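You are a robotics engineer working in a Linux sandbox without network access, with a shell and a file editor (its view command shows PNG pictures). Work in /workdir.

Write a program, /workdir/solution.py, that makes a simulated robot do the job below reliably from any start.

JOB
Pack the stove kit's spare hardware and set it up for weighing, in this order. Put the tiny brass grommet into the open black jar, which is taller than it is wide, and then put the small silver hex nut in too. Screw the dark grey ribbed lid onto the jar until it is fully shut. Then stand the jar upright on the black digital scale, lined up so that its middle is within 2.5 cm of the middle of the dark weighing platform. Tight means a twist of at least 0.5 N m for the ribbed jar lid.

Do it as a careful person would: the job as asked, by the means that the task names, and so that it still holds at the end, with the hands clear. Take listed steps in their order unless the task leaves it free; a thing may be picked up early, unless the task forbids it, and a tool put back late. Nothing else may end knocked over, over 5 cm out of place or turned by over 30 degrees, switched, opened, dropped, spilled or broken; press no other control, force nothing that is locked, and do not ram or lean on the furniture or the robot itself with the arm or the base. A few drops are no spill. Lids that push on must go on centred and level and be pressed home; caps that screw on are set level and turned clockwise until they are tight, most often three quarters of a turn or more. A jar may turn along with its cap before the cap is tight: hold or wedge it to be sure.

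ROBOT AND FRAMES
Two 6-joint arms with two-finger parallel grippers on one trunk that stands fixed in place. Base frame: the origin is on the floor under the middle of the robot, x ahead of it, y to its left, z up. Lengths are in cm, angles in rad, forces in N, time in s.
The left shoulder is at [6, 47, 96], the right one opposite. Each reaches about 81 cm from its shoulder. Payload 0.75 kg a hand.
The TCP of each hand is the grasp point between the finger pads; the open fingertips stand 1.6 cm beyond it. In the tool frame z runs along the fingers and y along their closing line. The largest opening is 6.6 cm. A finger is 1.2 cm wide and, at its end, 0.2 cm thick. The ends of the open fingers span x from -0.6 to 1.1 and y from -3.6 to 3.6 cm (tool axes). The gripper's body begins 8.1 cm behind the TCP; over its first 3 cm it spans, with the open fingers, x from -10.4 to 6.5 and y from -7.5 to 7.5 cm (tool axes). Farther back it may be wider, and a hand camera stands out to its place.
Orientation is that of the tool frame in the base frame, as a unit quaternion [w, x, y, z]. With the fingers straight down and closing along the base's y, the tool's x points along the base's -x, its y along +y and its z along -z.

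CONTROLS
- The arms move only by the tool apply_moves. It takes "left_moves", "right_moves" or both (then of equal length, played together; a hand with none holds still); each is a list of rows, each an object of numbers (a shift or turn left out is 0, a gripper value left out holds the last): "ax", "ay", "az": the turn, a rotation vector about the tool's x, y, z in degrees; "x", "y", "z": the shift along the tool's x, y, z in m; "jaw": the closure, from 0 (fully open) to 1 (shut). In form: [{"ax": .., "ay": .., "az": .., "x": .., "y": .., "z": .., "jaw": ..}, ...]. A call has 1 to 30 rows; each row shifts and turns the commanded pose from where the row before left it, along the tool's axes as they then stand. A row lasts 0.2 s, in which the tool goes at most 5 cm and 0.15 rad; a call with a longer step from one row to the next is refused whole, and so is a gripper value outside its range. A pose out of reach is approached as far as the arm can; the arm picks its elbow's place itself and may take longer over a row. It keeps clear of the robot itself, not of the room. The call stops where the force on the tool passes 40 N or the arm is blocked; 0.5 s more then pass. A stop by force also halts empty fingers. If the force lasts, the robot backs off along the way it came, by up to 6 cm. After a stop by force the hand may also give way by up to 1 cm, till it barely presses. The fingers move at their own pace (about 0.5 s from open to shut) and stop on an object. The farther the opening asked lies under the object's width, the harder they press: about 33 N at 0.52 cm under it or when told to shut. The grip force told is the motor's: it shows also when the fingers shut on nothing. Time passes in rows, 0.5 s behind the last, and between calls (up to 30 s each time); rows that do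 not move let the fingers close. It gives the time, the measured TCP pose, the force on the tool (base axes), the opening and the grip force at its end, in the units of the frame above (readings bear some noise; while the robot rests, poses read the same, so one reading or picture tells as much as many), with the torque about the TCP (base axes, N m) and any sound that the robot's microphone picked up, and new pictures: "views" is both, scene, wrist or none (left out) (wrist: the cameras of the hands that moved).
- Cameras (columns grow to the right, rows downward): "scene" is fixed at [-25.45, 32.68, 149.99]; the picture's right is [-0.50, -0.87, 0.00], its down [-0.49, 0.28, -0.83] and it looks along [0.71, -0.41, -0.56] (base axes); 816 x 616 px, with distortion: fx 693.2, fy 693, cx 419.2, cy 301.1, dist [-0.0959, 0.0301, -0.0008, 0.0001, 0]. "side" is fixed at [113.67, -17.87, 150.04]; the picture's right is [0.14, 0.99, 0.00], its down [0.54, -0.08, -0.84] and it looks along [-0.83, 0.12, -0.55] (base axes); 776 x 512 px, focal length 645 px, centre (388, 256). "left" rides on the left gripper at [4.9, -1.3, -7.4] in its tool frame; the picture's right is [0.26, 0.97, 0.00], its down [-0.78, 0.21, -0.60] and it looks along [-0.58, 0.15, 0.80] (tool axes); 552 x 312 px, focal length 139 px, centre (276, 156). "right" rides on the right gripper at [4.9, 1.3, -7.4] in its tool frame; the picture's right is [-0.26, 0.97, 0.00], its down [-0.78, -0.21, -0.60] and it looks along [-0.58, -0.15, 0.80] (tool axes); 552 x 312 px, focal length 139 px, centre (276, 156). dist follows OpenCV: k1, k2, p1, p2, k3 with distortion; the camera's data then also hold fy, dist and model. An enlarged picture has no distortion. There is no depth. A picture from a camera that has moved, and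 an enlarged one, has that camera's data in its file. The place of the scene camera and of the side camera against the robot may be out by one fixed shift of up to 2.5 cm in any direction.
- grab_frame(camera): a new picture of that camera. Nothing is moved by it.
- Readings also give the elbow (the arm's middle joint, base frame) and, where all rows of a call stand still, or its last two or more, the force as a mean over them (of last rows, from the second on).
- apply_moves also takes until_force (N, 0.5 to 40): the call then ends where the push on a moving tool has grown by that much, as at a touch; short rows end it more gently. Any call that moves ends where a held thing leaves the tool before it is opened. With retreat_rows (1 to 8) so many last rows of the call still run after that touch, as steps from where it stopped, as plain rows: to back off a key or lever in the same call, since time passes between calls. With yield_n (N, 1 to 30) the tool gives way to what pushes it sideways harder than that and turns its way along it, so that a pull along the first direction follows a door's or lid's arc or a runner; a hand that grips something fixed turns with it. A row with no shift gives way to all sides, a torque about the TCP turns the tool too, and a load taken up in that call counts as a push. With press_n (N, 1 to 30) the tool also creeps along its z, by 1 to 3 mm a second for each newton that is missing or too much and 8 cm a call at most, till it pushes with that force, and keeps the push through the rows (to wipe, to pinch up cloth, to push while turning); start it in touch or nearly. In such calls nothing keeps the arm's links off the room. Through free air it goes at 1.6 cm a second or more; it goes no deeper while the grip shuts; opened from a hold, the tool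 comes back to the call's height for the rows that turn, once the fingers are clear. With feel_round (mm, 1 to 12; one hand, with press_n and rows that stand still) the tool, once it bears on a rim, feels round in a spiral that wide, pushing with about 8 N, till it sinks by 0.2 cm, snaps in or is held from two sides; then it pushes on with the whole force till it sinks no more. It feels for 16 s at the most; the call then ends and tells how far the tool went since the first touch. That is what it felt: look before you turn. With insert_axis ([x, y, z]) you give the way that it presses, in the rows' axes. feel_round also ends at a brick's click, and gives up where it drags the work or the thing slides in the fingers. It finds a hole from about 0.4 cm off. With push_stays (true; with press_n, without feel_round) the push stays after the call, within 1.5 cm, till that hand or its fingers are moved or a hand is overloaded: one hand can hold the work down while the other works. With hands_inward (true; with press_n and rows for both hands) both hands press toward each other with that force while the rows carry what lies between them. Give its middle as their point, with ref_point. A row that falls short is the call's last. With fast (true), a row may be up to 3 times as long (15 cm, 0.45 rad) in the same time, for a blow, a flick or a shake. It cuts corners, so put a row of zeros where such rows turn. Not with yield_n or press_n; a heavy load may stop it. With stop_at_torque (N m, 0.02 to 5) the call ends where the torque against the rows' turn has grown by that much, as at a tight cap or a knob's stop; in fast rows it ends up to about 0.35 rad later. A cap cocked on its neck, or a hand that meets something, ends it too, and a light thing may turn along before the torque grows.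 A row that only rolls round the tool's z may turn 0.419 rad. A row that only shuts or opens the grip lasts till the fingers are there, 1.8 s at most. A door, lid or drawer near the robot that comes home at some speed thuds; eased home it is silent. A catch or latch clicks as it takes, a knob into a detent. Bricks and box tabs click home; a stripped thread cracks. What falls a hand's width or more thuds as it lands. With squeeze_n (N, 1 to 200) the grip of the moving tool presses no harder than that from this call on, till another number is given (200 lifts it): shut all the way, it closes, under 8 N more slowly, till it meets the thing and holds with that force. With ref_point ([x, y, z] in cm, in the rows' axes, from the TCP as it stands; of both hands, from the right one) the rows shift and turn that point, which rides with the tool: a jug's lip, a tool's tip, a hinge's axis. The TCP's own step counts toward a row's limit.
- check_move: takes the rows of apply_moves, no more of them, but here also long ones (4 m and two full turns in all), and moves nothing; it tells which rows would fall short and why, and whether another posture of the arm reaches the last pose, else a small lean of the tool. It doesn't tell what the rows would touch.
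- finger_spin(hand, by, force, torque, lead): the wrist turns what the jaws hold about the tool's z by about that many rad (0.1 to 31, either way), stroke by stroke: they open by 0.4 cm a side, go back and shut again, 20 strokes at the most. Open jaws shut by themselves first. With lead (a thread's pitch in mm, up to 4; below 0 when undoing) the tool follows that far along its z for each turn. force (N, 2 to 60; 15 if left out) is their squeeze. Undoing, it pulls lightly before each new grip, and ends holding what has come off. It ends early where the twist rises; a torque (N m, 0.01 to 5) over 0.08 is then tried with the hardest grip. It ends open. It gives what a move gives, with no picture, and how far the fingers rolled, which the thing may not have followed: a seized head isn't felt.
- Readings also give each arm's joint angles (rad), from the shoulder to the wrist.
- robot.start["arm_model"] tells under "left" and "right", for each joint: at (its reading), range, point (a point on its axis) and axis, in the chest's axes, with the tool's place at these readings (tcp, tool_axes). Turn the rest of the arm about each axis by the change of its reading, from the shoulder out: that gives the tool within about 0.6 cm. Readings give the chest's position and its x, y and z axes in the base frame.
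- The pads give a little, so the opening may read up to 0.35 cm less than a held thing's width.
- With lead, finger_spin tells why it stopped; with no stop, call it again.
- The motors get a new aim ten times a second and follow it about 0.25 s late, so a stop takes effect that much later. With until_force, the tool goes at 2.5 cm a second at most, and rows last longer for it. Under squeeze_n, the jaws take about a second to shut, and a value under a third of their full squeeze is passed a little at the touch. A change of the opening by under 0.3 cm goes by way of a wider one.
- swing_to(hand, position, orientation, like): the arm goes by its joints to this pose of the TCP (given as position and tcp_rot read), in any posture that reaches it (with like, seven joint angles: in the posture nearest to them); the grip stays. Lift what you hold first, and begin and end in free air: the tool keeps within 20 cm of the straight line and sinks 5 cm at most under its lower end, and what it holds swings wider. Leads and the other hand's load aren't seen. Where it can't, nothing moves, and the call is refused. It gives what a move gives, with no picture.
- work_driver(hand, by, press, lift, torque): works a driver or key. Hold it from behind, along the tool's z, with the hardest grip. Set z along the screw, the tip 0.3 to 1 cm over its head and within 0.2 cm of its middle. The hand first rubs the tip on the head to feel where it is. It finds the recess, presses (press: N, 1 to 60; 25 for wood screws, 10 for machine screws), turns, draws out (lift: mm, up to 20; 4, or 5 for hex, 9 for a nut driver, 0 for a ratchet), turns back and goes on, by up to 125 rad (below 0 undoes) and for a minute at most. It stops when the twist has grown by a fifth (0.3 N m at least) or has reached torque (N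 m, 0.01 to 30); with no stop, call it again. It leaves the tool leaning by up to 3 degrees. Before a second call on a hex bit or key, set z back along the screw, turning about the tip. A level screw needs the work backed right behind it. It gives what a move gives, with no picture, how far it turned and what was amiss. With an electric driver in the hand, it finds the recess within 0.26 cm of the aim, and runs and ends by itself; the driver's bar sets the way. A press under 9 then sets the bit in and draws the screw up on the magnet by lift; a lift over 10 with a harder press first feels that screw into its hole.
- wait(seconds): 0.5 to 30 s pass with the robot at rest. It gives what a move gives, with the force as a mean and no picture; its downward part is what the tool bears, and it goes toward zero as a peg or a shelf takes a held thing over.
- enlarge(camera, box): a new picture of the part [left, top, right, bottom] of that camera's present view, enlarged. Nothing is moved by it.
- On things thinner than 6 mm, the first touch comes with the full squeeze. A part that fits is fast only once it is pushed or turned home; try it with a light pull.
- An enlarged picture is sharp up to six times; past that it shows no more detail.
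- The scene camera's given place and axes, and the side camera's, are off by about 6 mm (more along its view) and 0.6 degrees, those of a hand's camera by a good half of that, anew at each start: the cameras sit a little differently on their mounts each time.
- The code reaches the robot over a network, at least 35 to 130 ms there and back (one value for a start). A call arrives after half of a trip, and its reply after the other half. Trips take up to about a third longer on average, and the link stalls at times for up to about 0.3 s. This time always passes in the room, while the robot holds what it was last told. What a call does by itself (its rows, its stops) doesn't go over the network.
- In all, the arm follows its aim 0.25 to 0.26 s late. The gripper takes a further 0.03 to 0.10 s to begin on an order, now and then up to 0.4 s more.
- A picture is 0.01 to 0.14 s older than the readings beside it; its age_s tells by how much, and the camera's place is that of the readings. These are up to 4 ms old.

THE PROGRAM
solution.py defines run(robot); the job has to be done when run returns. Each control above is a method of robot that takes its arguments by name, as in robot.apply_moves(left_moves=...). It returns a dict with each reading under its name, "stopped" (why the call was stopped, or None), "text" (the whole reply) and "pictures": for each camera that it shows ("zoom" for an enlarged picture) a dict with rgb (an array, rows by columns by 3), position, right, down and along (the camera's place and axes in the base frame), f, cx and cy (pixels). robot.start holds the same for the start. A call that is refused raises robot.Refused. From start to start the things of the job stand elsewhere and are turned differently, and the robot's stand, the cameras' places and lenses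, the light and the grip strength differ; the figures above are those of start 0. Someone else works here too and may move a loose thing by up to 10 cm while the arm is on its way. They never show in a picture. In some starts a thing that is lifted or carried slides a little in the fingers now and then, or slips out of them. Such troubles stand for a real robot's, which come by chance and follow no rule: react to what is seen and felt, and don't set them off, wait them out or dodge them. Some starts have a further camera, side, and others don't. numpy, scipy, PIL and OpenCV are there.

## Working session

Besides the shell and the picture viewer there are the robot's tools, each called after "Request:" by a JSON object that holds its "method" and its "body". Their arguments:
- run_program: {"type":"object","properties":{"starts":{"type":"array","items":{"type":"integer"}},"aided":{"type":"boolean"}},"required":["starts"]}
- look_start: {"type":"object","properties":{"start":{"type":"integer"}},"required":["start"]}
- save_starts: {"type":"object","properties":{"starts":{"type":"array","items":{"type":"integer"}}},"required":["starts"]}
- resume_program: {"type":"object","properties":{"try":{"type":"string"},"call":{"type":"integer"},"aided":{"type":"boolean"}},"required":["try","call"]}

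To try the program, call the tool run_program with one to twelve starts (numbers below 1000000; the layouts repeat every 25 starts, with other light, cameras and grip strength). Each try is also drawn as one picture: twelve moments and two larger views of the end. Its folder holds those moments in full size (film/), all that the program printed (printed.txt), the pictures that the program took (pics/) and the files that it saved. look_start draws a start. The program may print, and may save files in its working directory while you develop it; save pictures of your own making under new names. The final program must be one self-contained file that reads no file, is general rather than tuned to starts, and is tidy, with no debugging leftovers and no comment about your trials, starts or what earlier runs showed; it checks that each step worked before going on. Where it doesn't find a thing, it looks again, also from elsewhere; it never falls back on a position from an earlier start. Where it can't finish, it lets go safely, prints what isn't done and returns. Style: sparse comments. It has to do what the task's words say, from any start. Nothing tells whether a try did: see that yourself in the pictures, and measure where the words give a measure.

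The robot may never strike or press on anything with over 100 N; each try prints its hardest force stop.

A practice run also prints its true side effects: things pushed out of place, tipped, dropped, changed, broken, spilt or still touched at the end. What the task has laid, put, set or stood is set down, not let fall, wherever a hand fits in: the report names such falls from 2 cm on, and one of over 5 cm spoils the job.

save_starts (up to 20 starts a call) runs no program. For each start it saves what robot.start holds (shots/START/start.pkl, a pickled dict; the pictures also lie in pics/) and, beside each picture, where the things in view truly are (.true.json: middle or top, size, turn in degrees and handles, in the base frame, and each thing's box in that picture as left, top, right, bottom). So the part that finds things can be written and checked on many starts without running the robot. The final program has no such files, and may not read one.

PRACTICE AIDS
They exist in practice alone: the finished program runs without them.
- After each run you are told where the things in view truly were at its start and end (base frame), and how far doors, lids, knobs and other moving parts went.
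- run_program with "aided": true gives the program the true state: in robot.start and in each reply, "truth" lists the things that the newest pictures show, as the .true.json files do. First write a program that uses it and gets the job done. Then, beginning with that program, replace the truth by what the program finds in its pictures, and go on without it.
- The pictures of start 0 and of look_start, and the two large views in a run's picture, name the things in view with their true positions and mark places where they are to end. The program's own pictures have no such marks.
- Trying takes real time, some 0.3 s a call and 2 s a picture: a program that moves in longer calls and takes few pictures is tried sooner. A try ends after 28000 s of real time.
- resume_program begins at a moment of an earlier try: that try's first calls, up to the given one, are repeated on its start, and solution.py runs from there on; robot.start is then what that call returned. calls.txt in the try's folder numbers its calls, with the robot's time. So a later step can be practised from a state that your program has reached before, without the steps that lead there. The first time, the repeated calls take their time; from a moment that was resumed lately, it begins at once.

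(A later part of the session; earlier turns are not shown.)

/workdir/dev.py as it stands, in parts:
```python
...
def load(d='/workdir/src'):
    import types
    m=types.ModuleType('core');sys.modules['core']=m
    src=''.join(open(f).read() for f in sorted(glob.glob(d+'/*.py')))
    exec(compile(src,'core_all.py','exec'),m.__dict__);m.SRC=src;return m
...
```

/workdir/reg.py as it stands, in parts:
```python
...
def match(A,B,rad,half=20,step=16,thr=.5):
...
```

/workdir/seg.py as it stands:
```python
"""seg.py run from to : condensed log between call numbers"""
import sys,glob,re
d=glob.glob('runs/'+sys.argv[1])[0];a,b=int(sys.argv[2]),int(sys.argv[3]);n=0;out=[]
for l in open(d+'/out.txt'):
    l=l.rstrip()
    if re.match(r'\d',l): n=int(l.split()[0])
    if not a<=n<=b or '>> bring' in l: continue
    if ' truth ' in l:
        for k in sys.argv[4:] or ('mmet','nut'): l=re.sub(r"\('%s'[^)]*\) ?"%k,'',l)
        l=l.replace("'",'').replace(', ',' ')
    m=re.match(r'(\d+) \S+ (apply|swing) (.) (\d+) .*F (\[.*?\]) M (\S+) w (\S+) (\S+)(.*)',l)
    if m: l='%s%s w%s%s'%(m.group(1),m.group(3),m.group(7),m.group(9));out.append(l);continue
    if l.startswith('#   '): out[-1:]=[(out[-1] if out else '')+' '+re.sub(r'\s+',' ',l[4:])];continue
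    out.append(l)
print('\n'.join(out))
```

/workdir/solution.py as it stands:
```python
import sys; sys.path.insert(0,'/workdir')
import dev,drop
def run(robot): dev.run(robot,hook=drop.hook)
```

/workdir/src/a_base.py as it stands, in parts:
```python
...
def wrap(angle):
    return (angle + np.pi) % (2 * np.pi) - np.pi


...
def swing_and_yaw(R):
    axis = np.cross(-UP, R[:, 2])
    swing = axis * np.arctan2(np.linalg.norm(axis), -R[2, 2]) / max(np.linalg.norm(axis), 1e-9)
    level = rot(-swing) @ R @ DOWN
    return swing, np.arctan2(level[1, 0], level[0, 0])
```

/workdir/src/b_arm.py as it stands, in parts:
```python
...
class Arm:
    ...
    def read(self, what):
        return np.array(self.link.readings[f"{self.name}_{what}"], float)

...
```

```bash
cd /workdir && cat > t_drop.py <<'E'
import sys,glob,re,pickle,numpy as np
K={'grommet':'brass grommet','nut':'nut','lid':'ribbed jar lid','jar':'black parts jar','closed':'black parts jar'}
for d in sorted(sum((glob.glob('runs/'+a) for a in sys.argv[1:]),[])):
    L=open(d+'/out.txt').read().split('\n');log=pickle.load(open(d+'/log.pkl','rb'))[1];n=0;print('==',d[5:])
    base=0
    def truth(i,name):
        for e in log[i:]:
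            T=e['r'].get('truth')
            if T:
                T=T.get('things',T) if isinstance(T,dict) else T
                for t in T:
                    if t['name']==name: return t['centre'],t['tilt']
    for l in L:
        if re.match(r'\d',l): n=int(l.split()[0])
        if 'FORCED' in l: w=l.split()[3];print('  ',n,l[14:],'->',truth(n+5,K[w]),'jar',truth(n+5,K['jar']))
        if 'held thing left' in l and l[0]!='#': print('  ',n,'natural')
E
python t_drop.py '025*'; awk '$1+0>=92 && $1+0<=104' runs/025_start219/out.txt | cut -c1-230; grep -n "held thing" runs/025_start219/out.txt | cut -c1-200
```

```text
== 025_start212
   60 grommet row 5 of 13 [35.06 20.88 97.35] -> ([35.2, 20.7, 86.4], 0) jar ([32.3, 16.9, 89.8], 0)
   114 nut row 4 of 10 [31.12 21.35 97.47] -> ([31.3, 21.4, 86.4], 0) jar ([28.3, 24.4, 89.8], 0)
   257 jar row 3 of 4 [27.26 19.41 88.59] -> ([27.9, 25.1, 89.8], 0) jar ([27.9, 25.1, 89.8], 0)
   309 lid row 6 of 12 [30.09 15.67 97.25] -> ([33.5, 10.7, 86.8], 180) jar ([27.3, 19.4, 89.8], 0)
== 025_start213
   60 grommet row 2 of 6 [28.98 14.66 93.88] -> ([29.4, 14.6, 86.4], 0) jar ([36.5, 19.3, 89.8], 0)
   110 nut row 3 of 10 [35.81 17.13 97.24] -> ([29.5, 13.9, 86.8], 90) jar ([36.5, 19.3, 89.8], 0)
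== 025_start214
   65 grommet row 3 of 9 [38.28 19.13 95.55] -> ([38.5, 19.1, 86.8], 0) jar ([38.6, 19.2, 89.8], 0)
   123 nut row 10 of 11 [38.15 15.05 96.54] -> ([38.4, 15.0, 86.4], 0) jar ([38.6, 19.2, 89.8], 0)
   180 jar row 2 of 4 [33.37 16.45 88.15] -> ([38.4, 19.5, 89.9], 0) jar ([38.4, 19.5, 89.9], 0)
   234 lid row 4 of 6 [43.    2.84 96.79] -> ([42.4, 3.4, 86.8], 0) jar ([33.7, 16.3, 89.8], 0)
   362 closed jar row 5 of 14 [49.75 14.03 90.6 ] -> ([44.6, 16.1, 88.8], 90) jar ([44.6, 16.1, 88.8], 90)
== 025_start215
   59 grommet row 3 of 6 [ 27.   -12.31  96.69] -> ([29.2, -12.9, 86.5], 103) jar ([41.7, -10.6, 89.8], 0)
   119 nut row 11 of 13 [44.01 -8.04 96.43] -> ([44.5, -7.5, 86.4], 0) jar ([41.7, -10.5, 89.8], 0)
== 025_start216
   64 grommet row 8 of 9 [42.66 13.13 94.59] -> ([42.9, 13.3, 86.8], 0) jar ([42.8, 13.2, 89.8], 0)
   123 nut row 8 of 11 [42.76  8.44 96.98] -> ([43.1, 8.6, 86.4], 0) jar ([42.8, 13.2, 89.8], 0)
   178 lid row 7 of 9 [46.14 10.84 97.56] -> ([52.9, 5.1, 87.6], 164) jar ([42.7, 13.3, 89.8], 0)
== 025_start217
   62 grommet row 3 of 10 [39.94 19.79 97.11] -> ([39.6, 19.3, 86.4], 0) jar ([35.5, 18.9, 89.8], 0)
== 025_start218
   61 grommet row 5 of 6 [38.84 39.57 96.83] -> ([37.8, 40.0, 86.4], 0) jar ([32.6, 18.6, 89.8], 0)
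   110 nut row 2 of 6 [39.12 13.91 93.07] -> ([38.5, 14.5, 86.4], 0) jar ([32.6, 18.6, 89.8], 0)
   173 lid row 5 of 11 [33.17 18.25 96.74] -> ([32.1, 19.2, 93.8], 26) jar ([32.6, 18.6, 89.8], 0)
== 025_start219
   62 grommet row 5 of 11 [31.82 17.24 97.32] -> ([31.5, 16.9, 86.4], 0) jar ([28.6, 20.5, 89.8], 0)
   115 natural
== 025_start220
   61 grommet row 8 of 12 [46.97  5.35 97.71] -> ([62.3, -3.7, 86.4], 180) jar ([44.7, 7.5, 89.8], 0)
== 025_start221
   60 grommet row 5 of 13 [40.99 13.48 97.8 ] -> ([31.0, 9.7, 86.4], 0) jar ([43.0, 10.6, 89.8], 0)
   118 nut row 3 of 12 [36.35  9.32 97.71] -> ([38.5, 7.1, 86.4], 0) jar ([43.0, 10.6, 89.8], 0)
   177 lid row 4 of 12 [42.03 10.   97.02] -> ([32.4, 4.7, 86.8], 180) jar ([43.0, 10.6, 89.8], 0)
92 truth ('mmet', [28.5, 20.7, 92.0], 25.0, 1) (' jar', [28.5, 20.6, 89.8], -39.0, 0) ('nut', [22.5, 11.1, 86.4], 154.0, 0) (' lid', [43.0, 8.0, 86.8], -90.0, 0)
94 161.0 apply l 2  [28.69, 20.51, 93.19] F [1.2, -1.4, -0.5] M -0.03 w 1.53 0.0
95 162.1 apply l 3  [28.69, 20.51, 93.19] F [1.6, -1.3, 0.3] M 0.0 w 1.53 0.2
96 163.5 apply l 2  [28.72, 20.55, 93.19] F [0.6, -0.9, 0.4] M 0.0 w 0.39 0.1
97 165.7 apply l 8  [28.71, 20.45, 97.38] F [-4.1, 5.4, -5.4] M -0.05 w 0.39 0.1
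98 167.2 apply l 4  [28.79, 20.25, 98.86] F [0.3, 0.4, -1.7] M -0.02 w 0.39 0.0
99 169.4 apply l 8  [31.53, 17.08, 101.14] F [0.8, -0.2, -1.2] M 0.01 w 0.39 0.0
100 truth ('mmet', [28.4, 20.7, 86.8], 25.0, 0) (' jar', [28.5, 20.6, 89.8], -39.0, 0) ('nut', [22.5, 11.1, 86.4], 154.0, 0) (' lid', [43.0, 8.0, 86.8], -90.0, 0)
102 truth ('mmet', [28.4, 20.7, 86.8], 25.0, 0) (' jar', [28.5, 20.6, 89.8], -39.0, 0) ('nut', [22.5, 11.1, 86.4], 154.0, 0) (' lid', [43.0, 8.0, 86.8], -90.0, 0)
103 171.4 apply l 2  [31.53, 17.08, 101.15] F [0.3, -1.3, -1.2] M 0.0 w 6.57 0.0
104 174.0 apply l 10  [22.82, 10.99, 97.23] F [1.3, 1.4, -2.7] M -0.02 w 6.57 0.0
220:115 187.3 apply l 5  [22.32, 11.36, 99.12] F [0.8, 1.1, 0.6] M -0.01 w 0.0 17.7 !! heard: thud, thud, thud stopped in row 5 (left hand): the held thing left the tool; the commanded pose is now the
222:# PRINT Trouble: a move of the left arm ended early (stopped in row 5 (left hand): the held thing left the tool; the commanded pose is now the measured one).
```

```bash
cd /workdir && cat t_slide.py; cat off.py; python - <<'E'
import pickle,numpy as np
for run,a,b in (('025_start219',110,118),('024_start211',87,93),('021_start12',55,61),('021_start51',87,94)):
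    s,log,ex=pickle.load(open('/workdir/runs/%s/log.pkl'%run,'rb'));print(run)
    for i in range(a,b):
        e=log[i];r=e['r']
        if 'truth' in r and 'left_position' in r:
            T=r['truth'];T=T.get('things',T) if isinstance(T,dict) else T
            print(i+1,r['time_s'],r['left_position'],r['left_gripper_width'],[(t['name'][-4:],t['centre'],t['yaw'],t['tilt']) for t in T if t['name'] in('nut','brass grommet')])
E
```

```text
import sys,glob,re
for d in sorted(sum((glob.glob('runs/'+a) for a in sys.argv[1:]),[])):
    o=[];w=False
    for l in open(d+'/out.txt'):
        m=re.match(r'# trace (\d+) \[(.*)\] (\S+)',l)
        if m and len(m.group(2).split())==4: o.append('lid %s [%s]'%(m.group(1),' '.join('%.2f'%float(x) for x in m.group(2).split())))
        if l.startswith('# lowered'): o.append('low '+l.split()[2])
        if l.startswith('# >> weigh'): w=True
        m=re.search(r"\(' jar', \[(.*?)\], \S+, (\S+)\)",l)
        if w and m and float(m.group(1).split(',')[2])>92: o.append('jar %s t%s'%(m.group(1).split(',')[2],m.group(2)))
    print(d[5:],' '.join(o)[:230])
import dev,pickle,numpy as np,cv2,glob,json
C=dev.load()
from core import *
class Fake:
    class Refused(Exception): pass
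    def __init__(s,start): s.start=start
def replay(run):
    start,log,extra=pickle.load(open(run+'/log.pkl','rb'))
    L=Link(Fake(start));arms=[Arm(L,'left'),Arm(L,'right')]
    shots=[]
    for i,e in enumerate(log):
        r=e['r']
        if 'left_position' in r: L.readings=r
        if e['n'] in('grab_frame','enlarge'):
            a=arms[e['k']['camera']=='right']
            s=Shot(a,r['pictures']['zoom' if e['n']=='enlarge' else a.name]);s.zoom=e['n']=='enlarge';s.n=i+1;shots.append(s)
    return L,arms,shots,extra,log
def truth(s):
    out={}
    for f in glob.glob(f'/workdir/shots/{s}/pics/*.true.json'):
        for t in json.load(open(f))['things']: out[t['name']]=t
    return out
import re
def shots_of(run):
    """call number -> Shot, calibrated"""
    run=glob.glob('/workdir/runs/'+run)[0]
    start,log,extra=pickle.load(open(run+'/log.pkl','rb'))
    cps=sorted(glob.glob(run+'/cp_*.pkl'))
    if 'arm_model' not in start or not cps:
        cps=re.findall(r"/workdir/runs/[^']*pkl",open(run+'/solution.py').read())
    job=pickle.load(open(cps[0],'rb'))[0]
    first=[i for i,e in enumerate(log) if 'left_position' in e['r'] or 'truth' in e['r']][0]
    base=int(re.search(r'^(\d+) ',open(run+'/out.txt').read(),re.M).group(1))-first-1
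    job.link.readings=start;out={}
    for i,e in enumerate(log):
        r=e['r']
        if 'left_position' in r: job.link.readings=r
        if e['n'] in('grab_frame','enlarge') and e['k']['camera'] in('left','right'):
            a=job.arms[e['k']['camera']=='right']
            s=Shot(a,r['pictures']['zoom' if e['n']=='enlarge' else a.name]);s.zoom=e['n']=='enlarge';out[base+i+1]=s
    return job,out
025_start219
111 180.2 [22.66, 11.21, 87.55] 3.2 [('mmet', [28.4, 20.7, 86.8], 25.0, 0), ('nut', [22.5, 11.1, 86.4], 154.0, 0)]
112 181.8 [22.67, 11.16, 87.56] 3.2 [('mmet', [28.4, 20.7, 86.8], 25.0, 0), ('nut', [22.5, 11.1, 86.4], 154.0, 0)]
113 183.7 [22.73, 11.17, 87.54] 1.79 [('mmet', [28.4, 20.7, 86.8], 25.0, 0), ('nut', [22.6, 11.1, 86.4], 154.0, 0)]
114 185.3 [22.48, 11.23, 88.49] 1.79 [('mmet', [28.4, 20.7, 86.8], 25.0, 0), ('nut', [22.3, 11.2, 87.4], 154.0, 0)]
115 187.3 [22.32, 11.36, 99.12] 0.0 [('mmet', [28.4, 20.7, 86.8], 25.0, 0), ('nut', [70.2, 27.6, 5.9], 40.0, 65)]
116 188.1 [22.31, 11.39, 99.12] 0.0 [('mmet', [28.4, 20.7, 86.8], 25.0, 0), ('nut', [79.5, 45.8, 0.8], 174.0, 144)]
117 189.1 [22.27, 11.37, 99.12] 0.6 [('mmet', [28.4, 20.7, 86.8], 25.0, 0), ('nut', [79.6, 45.7, 0.4], 176.0, 180)]
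118 190.9 [22.31, 11.39, 99.12] 6.61 [('mmet', [28.4, 20.7, 86.8], 25.0, 0), ('nut', [79.6, 45.7, 0.4], 176.0, 180)]
024_start211
88 154.4 [26.07, 8.52, 87.79] 3.17 [('mmet', [31.0, 13.3, 86.8], -18.0, 0), ('nut', [25.7, 8.1, 86.4], -4.0, 0)]
89 156.4 [26.02, 8.56, 87.79] 1.78 [('mmet', [31.0, 13.3, 86.8], -18.0, 0), ('nut', [25.7, 8.1, 86.4], -4.0, 0)]
90 158.1 [25.91, 8.57, 88.5] 1.78 [('mmet', [31.0, 13.3, 86.8], -18.0, 0), ('nut', [25.6, 8.1, 87.1], -4.0, 0)]
91 160.0 [25.99, 8.41, 98.85] 0.0 [('mmet', [31.0, 13.3, 86.8], -18.0, 0), ('nut', [25.7, 7.9, 86.4], -26.0, 0)]
92 160.8 [25.99, 8.41, 98.86] 0.0 [('mmet', [31.0, 13.3, 86.8], -18.0, 0), ('nut', [25.7, 7.9, 86.4], -26.0, 0)]
93 162.5 [25.97, 8.44, 98.86] 0.59 [('mmet', [31.0, 13.3, 86.8], -18.0, 0), ('nut', [25.7, 7.9, 86.4], -26.0, 0)]
021_start12
56 104.5 [36.58, 37.49, 87.63] 3.18 [('mmet', [36.1, 37.6, 86.4], -47.0, 0), ('nut', [28.2, 11.3, 86.4], 171.0, 0)]
57 106.8 [36.68, 37.56, 87.62] 1.21 [('mmet', [36.2, 37.8, 86.4], -48.0, 0), ('nut', [28.2, 11.3, 86.4], 171.0, 0)]
58 108.4 [36.54, 37.57, 88.62] 1.2 [('mmet', [36.0, 37.8, 87.3], -49.0, 0), ('nut', [28.2, 11.3, 86.4], 171.0, 0)]
59 109.8 [36.82, 37.63, 95.24] 0.0 [('mmet', [36.0, 40.1, 86.5], 84.0, 103), ('nut', [28.2, 11.3, 86.4], 171.0, 0)]
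60 110.6 [36.81, 37.7, 95.18] 0.0 [('mmet', [36.0, 40.1, 86.5], 84.0, 103), ('nut', [28.2, 11.3, 86.4], 171.0, 0)]
61 111.7 [36.81, 37.7, 95.18] 0.61 [('mmet', [36.0, 40.1, 86.5], 84.0, 103), ('nut', [28.2, 11.3, 86.4], 171.0, 0)]
021_start51
88 145.3 [26.54, 8.15, 87.53] 1.82 [('mmet', [33.0, 11.8, 86.8], 104.0, 180), ('nut', [26.0, 7.6, 86.4], 92.0, 0)]
89 146.9 [26.45, 8.31, 88.43] 1.82 [('mmet', [33.0, 11.8, 86.8], 104.0, 180), ('nut', [25.9, 7.8, 87.3], 92.0, 0)]
90 148.9 [26.45, 8.33, 98.88] 1.76 [('mmet', [33.0, 11.8, 86.8], 104.0, 180), ('nut', [26.0, 7.8, 97.7], 81.0, 0)]
91 152.5 [36.38, 8.45, 98.39] 0.0 [('mmet', [32.7, 12.1, 86.8], 101.0, 180), ('nut', [34.8, 5.2, 86.4], -13.0, 0)]
92 153.3 [36.38, 8.44, 98.4] 0.0 [('mmet', [32.7, 12.1, 86.8], 101.0, 180), ('nut', [34.8, 5.2, 86.4], -13.0, 0)]
93 154.4 [36.39, 8.44, 98.43] 0.6 [('mmet', [32.7, 12.1, 86.8], 101.0, 180), ('nut', [34.8, 5.2, 86.4], -13.0, 0)]
94 155.8 [36.34, 8.45, 99.02] 0.6 [('mmet', [32.7, 12.1, 86.8], 101.0, 180), ('nut', [34.8, 5.2, 86.4], -13.0, 0)]
```

```bash
cd /workdir && cat > t_inhand.py <<'E'
import sys,glob,re,pickle,numpy as np
from off import *
K={'grommet':'brass grommet','nut':'nut','lid':'ribbed jar lid','jar':'black parts jar','closed':'black parts jar'}
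tot={}
for d in sorted(sum((glob.glob('runs/'+a) for a in sys.argv[1:]),[])):
    try: job=pickle.load(open(d+'/cp_1.pkl','rb'))[0]
    except Exception as e: continue
    log=pickle.load(open(d+'/log.pkl','rb'))[1];n=0;takes=[]
    for l in open(d+'/out.txt'):
        if re.match(r'\d',l): n=int(l.split()[0])
        if l.startswith('# >> take'): takes.append((n,l.split()[3],l.split()[4]))
    out=[]
    for n,h,name in takes:
        arm=job.arms[h=='right'];last=None;t0=None
        for i in range(n,len(log)):
            e=log[i];r=e['r']
            if 'left_position' not in r or 'truth' not in r: continue
            rows=e['k'].get(h+'_moves',[{}])
            if 'jaw' in rows[0]:
                if t0 is not None: break
                t0=r['time_s'];tot[name]=tot.get(name,0)+1
            if t0 is None: continue
            job.link.readings=r;p,R=arm.pose
            T=r['truth'];T=T.get('things',T) if isinstance(T,dict) else T
            t=[t for t in T if t['name']==K[name]]
            if not t: continue
            v=R.T@(np.array(t[0]['centre'])-p);y=np.degrees(wrap(np.radians(t[0]['yaw'])-swing_and_yaw(R)[1]))
            if last is not None and (np.linalg.norm(v-last[0])>.33 or abs((y-last[1]+180)%360-180)>6):
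                out.append('%s@%d t%.0f h%.0f d%s y%.0f'%(name[:4],i+1,r['time_s']-t0,p[2]-job.bench,np.round(v-last[0],1) if np.linalg.norm(v-last[0])<3 else 'OUT',(y-last[1]+180)%360-180))
                if np.linalg.norm(v-last[0])>3: break
            last=v,y
    print(d[5:],'; '.join(out))
print(tot)
E
python t_inhand.py '01[6-9]*' '02[0-4]*' 2>&1 | grep -v "start[0-9]* $" | cut -c1-260
```

```text
016_start3 nut@91 t6 h13 d[ 0.1  0.7 -0.1] y0
016_start4 grom@59 t7 h12 d[0.4 0.2 0.1] y0; nut@91 t3 h13 d[-0.2 -0.   0.1] y26; nut@92 t6 h13 d[ 0.2  0.3 -0.1] y1
016_start5 clos@251 t5 h9 d[-0.1  0.1 -0.4] y-0
016_start6 grom@60 t2 h3 d[ 0.  -0.   0.1] y-9; grom@62 t6 h14 d[0.2 0.4 0.1] y1; nut@93 t6 h14 d[ 0.3  0.3 -0.1] y0; clos@274 t5 h9 d[ 0.3  0.4 -0.2] y-0
017_start15 grom@58 t6 h14 d[-0.2  0.4  0.1] y0; nut@93 t6 h14 d[-0.2  0.5  0.1] y0; lid@182 t2 h11 d[ 0.3  0.  -2.2] y0; lid@184 t3 h13 d[0.  0.  1.7] y0; lid@185 t5 h19 dOUT y-0
017_start21 nut@90 t6 h13 d[ 0. -0.  0.] y-30; lid@122 t6 h14 d[ 0.2  0.  -0. ] y10
017_start3 nut@91 t6 h13 d[ 0.   0.6 -0.2] y0; clos@267 t6 h9 d[ 0.4  0.8 -0.1] y0
017_start8 nut@97 t6 h14 d[-0.2 -0.3 -0. ] y-0
017_start9 clos@258 t5 h9 d[ 0.5 -0.2  0.1] y-0
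018_start10 clos@246 t6 h9 d[-0.1 -0.5  0. ] y0
018_start11 nut@92 t8 h12 d[ 0.3  0.1 -0.1] y0; clos@229 t7 h9 d[-0.   0.4 -0.3] y-0
018_start15 grom@59 t6 h12 d[-0.2  0.4  0.2] y-1; nut@90 t6 h12 d[-0.3  0.4  0.1] y0; clos@226 t6 h9 d[-0.   0.5  0.2] y-0; clos@228 t9 h9 d[-0.  -0.5 -0.2] y-0; clos@250 t6 h9 d[-0.1  0.4  0.1] y-0; clos@252 t9 h9 d[ 0.2 -0.5 -0.1] y0; clos@273 t6 h9 d[-0.1  
019_start0 clos@235 t6 h9 d[0.3 0.1 0.3] y0
019_start1 grom@59 t1 h2 dOUT y-21
019_start12 clos@239 t2 h7 d[0.5 0.  1. ] y3; clos@240 t7 h9 d[-0.2 -0.3 -0.1] y-1
019_start13 clos@244 t6 h9 d[-0.1 -0.4  0.1] y-1
019_start15 grom@59 t6 h13 d[-0.2  0.4 -0. ] y0; nut@102 t6 h12 d[-0.1  0.3 -0. ] y-1; clos@246 t6 h9 d[-0.1  0.5  0.1] y-1
019_start16 nut@103 t7 h13 d[0.3 0.4 0. ] y1
019_start17 clos@253 t7 h9 d[-0.3 -0.3 -0.2] y0
019_start18 grom@60 t7 h13 d[-0.1 -0.3  0. ] y0; clos@225 t6 h9 d[-0.   0.5 -0.1] y-0
019_start2 grom@61 t6 h12 d[-0.2  0.2 -0.2] y-1; clos@269 t6 h9 d[ 0.   0.3 -0.3] y-1
019_start24 grom@65 t12 h10 d[ 0.2 -0.   0.1] y-16
021_start12 grom@59 t3 h9 dOUT y133; grom@82 t7 h13 d[ 0.4 -0.1  0.1] y-21; clos@261 t6 h9 d[ 1.8 -0.3  1. ] y1; clos@263 t10 h9 d[0.3 0.3 0. ] y-0; clos@264 t12 h8 d[ 0.2  0.1 -0.4] y-2; clos@271 t22 h6 d[ 0.1  0.  -1.7] y-22; clos@291 t52 h17 d[-0.3 -0.2 -0.
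021_start26 nut@92 t7 h12 d[ 0. -0.  0.] y-6; clos@229 t6 h9 d[0.2 0.5 0. ] y-1
021_start37 clos@230 t6 h9 d[-0.4 -0.3 -0.2] y1
021_start40 grom@61 t6 h13 d[-0.3  0.3  0.1] y-1; nut@92 t6 h13 d[-0.1  0.4  0.5] y-1; clos@244 t2 h7 d[0.6 0.  0.8] y-0; clos@245 t6 h9 d[-0.   0.5  0.2] y-1
021_start43 grom@62 t7 h13 d[-0.1 -0.3  0.1] y0; nut@94 t8 h12 d[0.8 0.6 0. ] y-0; clos@238 t6 h9 d[ 0.1  0.4 -0.2] y-3
021_start48 grom@60 t10 h13 d[ 0.4  0.3 -0. ] y1
021_start51 nut@90 t4 h13 d[-0.1 -0.1 -0. ] y-11; nut@91 t7 h12 dOUT y-36
021_start54 grom@61 t7 h13 d[0.6 0.2 0.3] y-7; nut@92 t9 h13 d[ 0.6 -0.8 -0.1] y3
021_start62 grom@61 t7 h13 d[ 0.4 -0.   0.1] y0; nut@103 t14 h8 d[-0.1  0.   0.1] y-7; clos@253 t6 h9 d[-0.4 -0.2 -0.1] y1
023_start12 lid@124 t3 h13 d[ 0.  -0.1  0.2] y-7
023_start40 grom@61 t6 h13 d[-0.1  0.5  0.2] y1; nut@93 t6 h13 d[-0.1  0.3  0.2] y-0; lid@135 t9 h11 d[-0.3 -0.   0. ] y-11; clos@280 t8 h11 d[0.  0.4 0.1] y-4
023_start41 grom@59 t4 h13 d[-0.  -0.1  0.1] y17
023_start42 nut@94 t8 h13 d[-0.3 -0.4 -0. ] y-1; jar@124 t4 h8 d[ 0.  -0.   0.3] y-0; clos@268 t5 h9 d[ 0.5 -0.1  0.8] y-1
023_start46 lid@130 t6 h13 d[0.2 0.1 0. ] y10
023_start47 nut@93 t3 h13 d[0.1 0.  0.1] y-17; nut@94 t8 h13 d[-0.2  0.5  0.1] y-0
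024_start201 nut@94 t7 h13 d[-0.1  0.1  0.1] y-10
024_start202 nut@98 t9 h13 d[ 0.1 -0.4 -0. ] y0
024_start203 nut@94 t6 h13 d[ 0.1  0.8 -0.1] y0; lid@151 t6 h14 d[-0.1 -0.2  0.2] y-1; clos@252 t6 h9 d[ 0.2  0.4 -0.1] y-1; clos@253 t9 h11 d[ 0.2  0.5 -0. ] y1
024_start204 grom@62 t7 h13 d[0.5 0.3 0. ] y-0; nut@96 t9 h12 d[ 0.7 -0.5  0. ] y0
024_start206 grom@61 t6 h14 d[0.2 0.3 0. ] y-0
024_start207 nut@92 t3 h13 d[0.1 0.1 0. ] y-14
024_start210 grom@61 t7 h12 d[0.4 0.1 0.1] y-1; nut@114 t6 h13 d[-0.3 -0.3 -0.1] y1
024_start211 nut@91 t4 h13 dOUT y-22
{'grommet': 63, 'nut': 64, 'jar': 22, 'lid': 62, 'closed': 62}
```

```bash
cd /workdir && python seg.py 025_start213 111 150 mmet ' lid' ' jar' | grep -E "cand nut|trace|>>|PRINT|truth" | head -60; python seg.py 025_start220 62 112 nut ' lid' ' jar' | grep -E "cand gro|trace|>>|PRINT|truth" | tail -42
```

```text
# PRINT Trouble: forced drop.
# >> recover
# >> search nut
116 truth (nut [29.5 13.9 86.8] 118.0 90) 
# cand nut [29.2 13.8] 0.49 [63.4 -0.2] 0.32
# trace 117 [ 0.315  0.201 -0.   ] 0.273
119 truth (nut [29.5 13.9 86.8] 118.0 90) 
# cand nut [29.  13.6] 0.46 [47.4 21.2] 0.32
# trace 120 [-0.236  0.208 -0.   ] 0.266
122 truth (nut [29.5 13.9 86.8] 118.0 90) 
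# cand nut [49.6 -8.8] 0.33 [ 50.2 -13. ] 0.32
124 truth (nut [29.5 13.9 86.8] 118.0 90) 
# cand nut [49.8 -8.4] 0.43 [ 50. -11.] 0.33
# trace 125 [-0.412  0.337  0.   ] 0.4
127 truth (nut [29.5 13.9 86.8] 118.0 90) 
# cand nut [47.2 20.2] 0.17 [ 50.2 -14. ] 0.17
129 truth (nut [29.5 13.9 86.8] 118.0 90) 
# cand nut [49.4 -8.6] 0.53 [29.2 14.2] 0.52
# trace 130 [-0.457 -0.253  0.   ] 0.467
# trace 131 [ 0.355 -0.085 -0.   ] 0.4
133 truth (nut [29.5 13.9 86.8] 118.0 90) 
# cand nut [29. 14.] 0.45 [47.2 24.6] 0.11
# trace 134 [0.327 0.129 0.   ] 0.306
136 truth (nut [29.5 13.9 86.8] 118.0 90) 
# cand nut [47.4 21. ] 0.62 [20.8 -6.4] 0.18
# trace 137 [-0.256  0.087 -0.   ] 0.439
139 truth (nut [29.5 13.9 86.8] 118.0 90) 
# cand nut [47.6 21. ] 0.85 [49.4 -8.6] 0.25
# trace 140 [0.055 0.074 0.   ] 0.424
143 truth (nut [29.5 13.9 86.8] 118.0 90) 
# cand nut [29.  15.2] 0.52 [ 49.4 -10.6] 0.31
# trace 144 [-0.496  0.3   -0.   ] 0.321
146 truth (nut [29.5 13.9 86.8] 118.0 90) 
# cand nut [29.  14.8] 0.51 [ 49.8 -11.6] 0.28
# trace 147 [-0.019 -0.064 -0.   ] 0.269
149 truth (nut [29.5 13.9 86.8] 118.0 90) 
# cand nut [44.8  5.2] 0.55 [ 59.4 -15.8] 0.34
# trace 150 [-0.929 -0.088  0.   ] 0.0
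# PRINT Trouble: forced drop.
# >> recover
# >> search grommet
67 truth (mmet [62.3 -3.7 86.4] -110.0 180) 
# cand grommet [67.8 42.4] 0.04 [ 22.2 -20. ] 0.03
69 truth (mmet [62.3 -3.7 86.4] -110.0 180) 
# cand grommet [ 49.6 -31.2] 0.04 [ 57.2 -31.6] 0.01
71 truth (mmet [62.3 -3.7 86.4] -110.0 180) 
# cand grommet [67.8 43.6] 0.07 [ 49.6 -33. ] 0.03
73 truth (mmet [62.3 -3.7 86.4] -110.0 180) 
# cand grommet [62.2 -3.4] 0.35 [ 49.8 -31.8] 0.06
# trace 74 [ 0.429 -0.374 -0.   ] 0.867
# PRINT Trouble: the grommet lies on the bench.
# >> recover
# >> put_in grommet
# >> pick right grommet
79 truth (mmet [62.3 -3.7 86.4] -110.0 180) 
# cand grommet [62.4 -3.4] 0.76 [67. -6.] 0.00
# trace 80 [0.266 0.159 0.003] 0.722
# >> confirm right grommet
89 truth (mmet [62.3 -3.7 86.4] -110.0 180) 
# trace 90 [-0.086 -0.116 -0.   ] 0.376
# PRINT Trouble: the grommet isn't under the hand.
# >> recover
# >> put_in grommet
# >> pick right grommet
94 truth (mmet [62.3 -3.7 86.4] -110.0 180) 
# cand grommet [62.4 -3.4] 0.75 [62.8 -9.8] 0.00
# trace 95 [0.301 0.151 0.004] 0.677
# >> confirm right grommet
104 truth (mmet [62.3 -3.7 86.4] -110.0 180) 
# trace 105 [-0.219 -0.078 -0.001] 0.365
# PRINT Trouble: the grommet isn't under the hand.
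# >> recover
# >> put_in grommet
# >> pick right grommet
109 truth (mmet [62.3 -3.7 86.4] -110.0 180) 
# cand grommet [62.4 -3.4] 0.73 [ 63.  -13.6] 0.00
# trace 110 [0.371 0.171 0.019] 0.647
```

```bash
cd /workdir && ls && wc -l src/*.py && cat src/a_base.py src/b_arm.py
```

```text
__pycache__
an1.py
an2.py
an3.py
an4.py
an5.py
dev.py
drop.py
e1.py
e2.py
e3.py
e4.py
ed.py
kin.py
mont.py
off.py
pic.py
pics
reg.py
rep.py
runs
sc.pkl
seg.py
shots
solution.py
src
src_old
start0
stub.py
t1.py
t10.py
t11.py
t12.py
t13.py
t14.py
t15.py
t16.py
t17.py
t18.py
t19.py
t2.py
t20.py
t3.py
t4.py
t5.py
t6.py
t7.py
t8.py
t9.py
t_back.py
t_band.py
t_band2.py
t_clear.py
t_drop.py
t_fk.py
t_hold.py
t_in.py
t_inhand.py
t_l2.py
t_lid.py
t_meas.py
t_miss.py
t_moves.py
t_nut.py
t_op.py
t_p2.py
t_play.py
t_rel.py
t_sc.py
t_sc0.py
t_slide.py
t_steps.py
t_two.py
tab.py
tab2.py
tab3.py
v
   72 src/a_base.py
  225 src/b_arm.py
  253 src/c_cal.py
  180 src/d_see.py
  337 src/e_job.py
  314 src/f_run.py
 1381 total
"""Packs a grommet and a nut into a jar, screws the lid on and stands the jar on the scale.

Lengths are in cm and angles in rad. The arms are first calibrated on the grain of the bench,
so that every later pose is a true one rather than one read from the motors.
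"""
from collections import namedtuple

import cv2
import numpy as np
from scipy.optimize import least_squares
from scipy.spatial.transform import Rotation

BENCH_GUESS = 86.0
UP = np.array([0.0, 0.0, 1.0])
DOWN = np.diag([-1.0, 1.0, -1.0])
REAL_JOINTS = [0, 1, 3, 4, 5, 6]
OPEN = 6.6
TIP = np.array([0.3, 0.0, 1.6])
MAP_CORNER, MAP_CELL, MAP_SIZE = np.array([14.0, -52.0]), 0.2, (360, 540)
FURTHEST = 68.0


class Trouble(Exception):
    """A step did not work."""


class Lost(Trouble):
    """A thing is nowhere to be seen."""


FAILURES = (Trouble, ValueError, cv2.error)


def rot(vector):
    return cv2.Rodrigues(np.array(vector, float))[0]


def rotvec(matrix):
    sine = np.array([matrix[2, 1] - matrix[1, 2], matrix[0, 2] - matrix[2, 0], matrix[1, 0] - matrix[0, 1]]) / 2
    size = np.linalg.norm(sine)
    return sine * (np.arctan2(size, (np.trace(matrix) - 1) / 2) / size if size > 1e-9 else 1)


def squared_up(matrix):
    u, _, vt = np.linalg.svd(matrix)
    return u @ vt


def wrap(angle):
    return (angle + np.pi) % (2 * np.pi) - np.pi


def heading(angle):
    return np.array([np.cos(angle), np.sin(angle), 0.0])


def gap(a, b):
    return float(np.hypot(a[0] - b[0], a[1] - b[1]))


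def facing(yaw, tilt=0.0, toward=None):
    """Fingers down, the camera looking along yaw, then swung up by tilt toward a heading."""
    return rot(np.cross(heading(yaw if toward is None else toward), UP) * tilt) @ rot(UP * yaw) @ DOWN


def swing_and_yaw(R):
    axis = np.cross(-UP, R[:, 2])
    swing = axis * np.arctan2(np.linalg.norm(axis), -R[2, 2]) / max(np.linalg.norm(axis), 1e-9)
    level = rot(-swing) @ R @ DOWN
    return swing, np.arctan2(level[1, 0], level[0, 0])


class Link:
    """The robot and its newest readings."""

    def __init__(self, robot):
        self.robot = robot
        self.readings = robot.start

    def call(self, control, **arguments):
        try:
            reply = getattr(self.robot, control)(**arguments)
        except self.robot.Refused as refusal:
            raise Trouble(f"{control} was refused: {refusal}") from None
        if "left_position" in reply:
            self.readings = reply
        return reply


class Arm:
    """One arm: its kinematics, their calibration, and moves that allow for the play in its joints."""

    # Spread of: six joint zeros, sag of shoulder, elbow and wrist, camera shift, camera turn.
    SPREAD = np.array([0.025, 0.01, 0.01, 0.06, 0.04, 0.05] + [0.008] * 3 + [0.03] * 3 + [0.005] * 3)
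    SAGGING = [1, 2, 4]
    DOUBT = np.diag([0.005, 0.002]) ** 2

    def __init__(self, link, name):
        self.link, self.name = link, name
        start = link.readings
        model = start["arm_model"][name]
        chest = np.array(start["chest position"], float)
        self.zero, self.limits, self.axes, self.points = (
            np.array(model[key], float)[REAL_JOINTS] for key in ("at", "range", "axis", "point"))
        self.axes /= np.linalg.norm(self.axes, axis=1, keepdims=True)
        self.points += chest
        self.tool = np.array(model["tcp"]) + chest, squared_up(np.array(model["tool_axes"]).T)
        self.shoulder = self.points[1]
        self.side = np.sign(self.shoulder[1])
        self.hand_length = np.linalg.norm(self.tool[0] - self.points[4])
        self.fix, self.expected = np.zeros((2, len(self.SPREAD)))
        self.mount = self.load = None
        self.width = OPEN
        self.sent = self.chain(self.joints)[:2]
        self.aim, self.way = self.joints, np.zeros(6)
        self.learnt = np.zeros((6, 2))
        self.doubt = np.array([self.DOUBT] * 6)

    def read(self, what):
        return np.array(self.link.readings[f"{self.name}_{what}"], float)

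    @property
    def joints(self):
        return self.read("joint angles")[REAL_JOINTS]

    @property
    def opening(self):
        return float(self.read("gripper_width"))

    @property
    def holding(self):
        return self.load is not None and self.opening > self.load.thing.grip.width[0] / 2

    @property
    def pose(self):
        return self.true(self.joints)[:2]

    @property
    def goal(self):
        return self.true(self.aim)[:2]

    def chain(self, q):
        R, shift, axes, points = np.eye(3), np.zeros(3), [], []
        for axis, point, angle in zip(self.axes, self.points, q - self.zero):
            axes.append(R @ axis)
            points.append(R @ point + shift)
            turn = rot(axis * angle)
            shift, R = shift + R @ (point - turn @ point), R @ turn
        p, axes = R @ self.tool[0] + shift, np.array(axes)
        return p, R @ self.tool[1], np.vstack([np.cross(axes, p - np.array(points)).T, axes.T])

    def levers(self, q):
        return self.chain(q)[2][2, self.SAGGING] / 30

    def true(self, q):
        bent = q + self.fix[:6]
        bent[self.SAGGING] += self.fix[6:9] * self.levers(q)
        return self.chain(bent)

    def solve(self, p, R, q):
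        weight = np.array([1, 1, 1, 20, 20, 20])
        for _ in range(60):
            at, axes, J = self.true(q)
            error = np.r_[p - at, rotvec(R @ axes.T)] * weight
            if np.abs(error).max() < 0.003:
                break
            J = J * weight[:, None]
            step = np.linalg.solve(J.T @ J + 0.3 * np.eye(6), J.T @ error)
            q = q + step * min(1, 0.3 / np.abs(step).max())
        if np.abs(error).max() > 0.15 or (q < self.limits[:, 0] + 0.03).any() or (q > self.limits[:, 1] - 0.03).any():
            raise Trouble(f"the {self.name} arm can't reach {np.round(p, 1)}")
        return q

    def bearing(self, p):
        return np.arctan2(p[1] - self.shoulder[1], p[0] - self.shoulder[0])

    def distance(self, p):
        return gap(self.shoulder, p)

    def stretch(self, p, R):
        return np.linalg.norm(p - self.hand_length * R[:, 2] - self.shoulder)

    def play(self, q, way):
        """How far the motors' aim has to lead joints that move this way."""
        upper, lower, _ = -self.levers(q)
        middle = np.array([0, 0.004 - 0.016 * upper, -0.005 * lower, 0, -0.002, 0]) + self.learnt[:, 0]
        half = np.array([0.002, 0.009 + 0.0063 * upper, 0.0065 * lower, 0.002, 0.003, 0.002]) + self.learnt[:, 1]
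        return middle + way * np.maximum(half, 0.001)

    def learn(self):
        """Refines the play for the present posture by how far the joints have missed their aim."""
        miss = np.clip(self.aim - self.joints, -0.015, 0.015)
        for j in np.flatnonzero(self.way):
            self.doubt[j] += 0.1 * self.DOUBT
            h = np.array([1, self.way[j]])
            gain = self.doubt[j] @ h / (h @ self.doubt[j] @ h + 0.002 ** 2)
            self.learnt[j] += gain * miss[j]
            self.doubt[j] -= np.outer(gain, h @ self.doubt[j])

    def forget(self, travel):
        kept = np.exp(-travel / 0.7)
        self.learnt *= kept
        self.doubt = self.DOUBT + kept ** 2 * (self.doubt - self.DOUBT)

    def rows_to(self, p, R):
        start, axes = self.sent
        turn = rotvec(axes.T @ R)
        count = int(max(np.linalg.norm(p - start) / 4.8, np.linalg.norm(turn) / 0.145)) + 1
        self.sent = p, R
        shifts = [(axes @ rot(turn * i / count)).T @ (p - start) / count / 100 for i in range(count)]
        return [dict(zip(("x", "y", "z", "ax", "ay", "az"), map(float, np.r_[shift, np.degrees(turn) / count])))
                for shift in shifts]

    def send(self, rows, **options):
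        for i in range(0, len(rows), 30):
            reply = self.link.call("apply_moves", **{self.name + "_moves": rows[i:i + 30]}, **options)
            if reply["stopped"] or any("out of reach" in key for key in reply):
                self.resume()
                if reply["stopped"] or "jaw" not in rows[0]:
                    raise Trouble(f"a move of the {self.name} arm ended early ({reply['stopped'] or 'out of reach'})")

    def aim_at(self, q):
        """Sets the motors' aim outright; tells whether the joints got there."""
        p, R, _ = self.chain(q + self.play(q, 0))
        x, y, z, w = Rotation.from_matrix(R).as_quat()
        reply = self.link.call("swing_to", hand=self.name, position=p.tolist(), orientation=[w, x, y, z],
                               like=np.insert(q, 2, 0).tolist())
        self.sent, self.aim, self.way = (p, R), q, np.zeros(6)
        return not reply["stopped"] and np.abs(self.joints - q).max() < 0.3

    def resume(self):
        """Takes the present posture as the aim, after something else has set the motors' aim."""
        self.aim, self.sent = self.joints, self.chain(self.joints)[:2]
        self.aim_at(self.aim)

    def route(self, goals, pace):
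        """Postures along straight lines, with a pause at each goal; the wrist never rolls past its stop."""
        q, postures = self.aim, []
        a, A = self.goal
        for b, B in goals:
            (swing_a, yaw_a), (swing_b, yaw_b) = swing_and_yaw(A), swing_and_yaw(B)
            yaw_a, yaw_b = (self.bearing(p) + wrap(yaw - self.bearing(p)) for p, yaw in ((a, yaw_a), (b, yaw_b)))
            turn = np.hypot(np.linalg.norm(swing_b - swing_a), yaw_b - yaw_a)
            count = int(max(np.linalg.norm(b - a) / pace, turn / 0.12)) + 1
            for t in np.arange(1, count + 1) / count:
                R = rot(swing_a + t * (swing_b - swing_a)) @ facing(yaw_a + t * (yaw_b - yaw_a))
                q = self.solve(a + t * (b - a), R, q)
                postures.append(q)
            postures += [q, q]
            a, A = b, B
        return postures

    def relax(self):
        """Rows that take the lead off the joints, lest they creep on."""
        return self.rows_to(*self.chain(self.aim + self.play(self.aim, 0))[:2])

    def move(self, *goals, pace=3.5, free=True):
        rows, self.way = [], np.zeros(6)
        for q in self.route(goals, pace):
            step, self.aim = q - self.aim, q
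            self.way = np.where(np.abs(step) > 0.0007, np.sign(step), self.way)
            self.forget(np.abs(step[:5]).max())
            rows += self.rows_to(*self.chain(q + self.play(q, self.way))[:2])
        self.send(rows + self.relax())
        if free:
            self.learn()

    def swing(self, q):
        """Goes to a posture by the joints."""
        self.forget(np.inf)
        if not self.aim_at(q):
            self.resume()
            raise Trouble(f"the {self.name} arm didn't get to its posture")

    def miss(self):
        (p, R), (goal, axes) = self.pose, self.goal
        return goal - p, np.linalg.norm(rotvec(axes @ R.T))

    def settle(self, within=0.15, tries=6):
        """Nudges the joints that friction has left off their aim."""
        for _ in range(tries):
            shift, turn = self.miss()
            if np.hypot(*shift[:2]) < within and abs(shift[2]) < within + 0.1 and turn < 0.005 + 0.06 * within:
                return
            off = self.aim - self.joints
            effect = np.abs(off) * np.array([45, 25, 35, 20, 20, 6])
            self.way = np.where(effect > min(0.5 * within, 0.6 * effect.max()), np.sign(off), 0)
            lead = self.rows_to(*self.chain(self.aim + self.play(self.aim, self.way))[:2])
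            self.send(lead + [{}, {}] + self.relax())
            self.learn()

    def jaws(self, width, squeeze=200):
        self.width = width
        self.send([{"jaw": float(np.clip(1 - width / OPEN, 0, 1))}, {}], squeeze_n=squeeze)
        return self.opening
```

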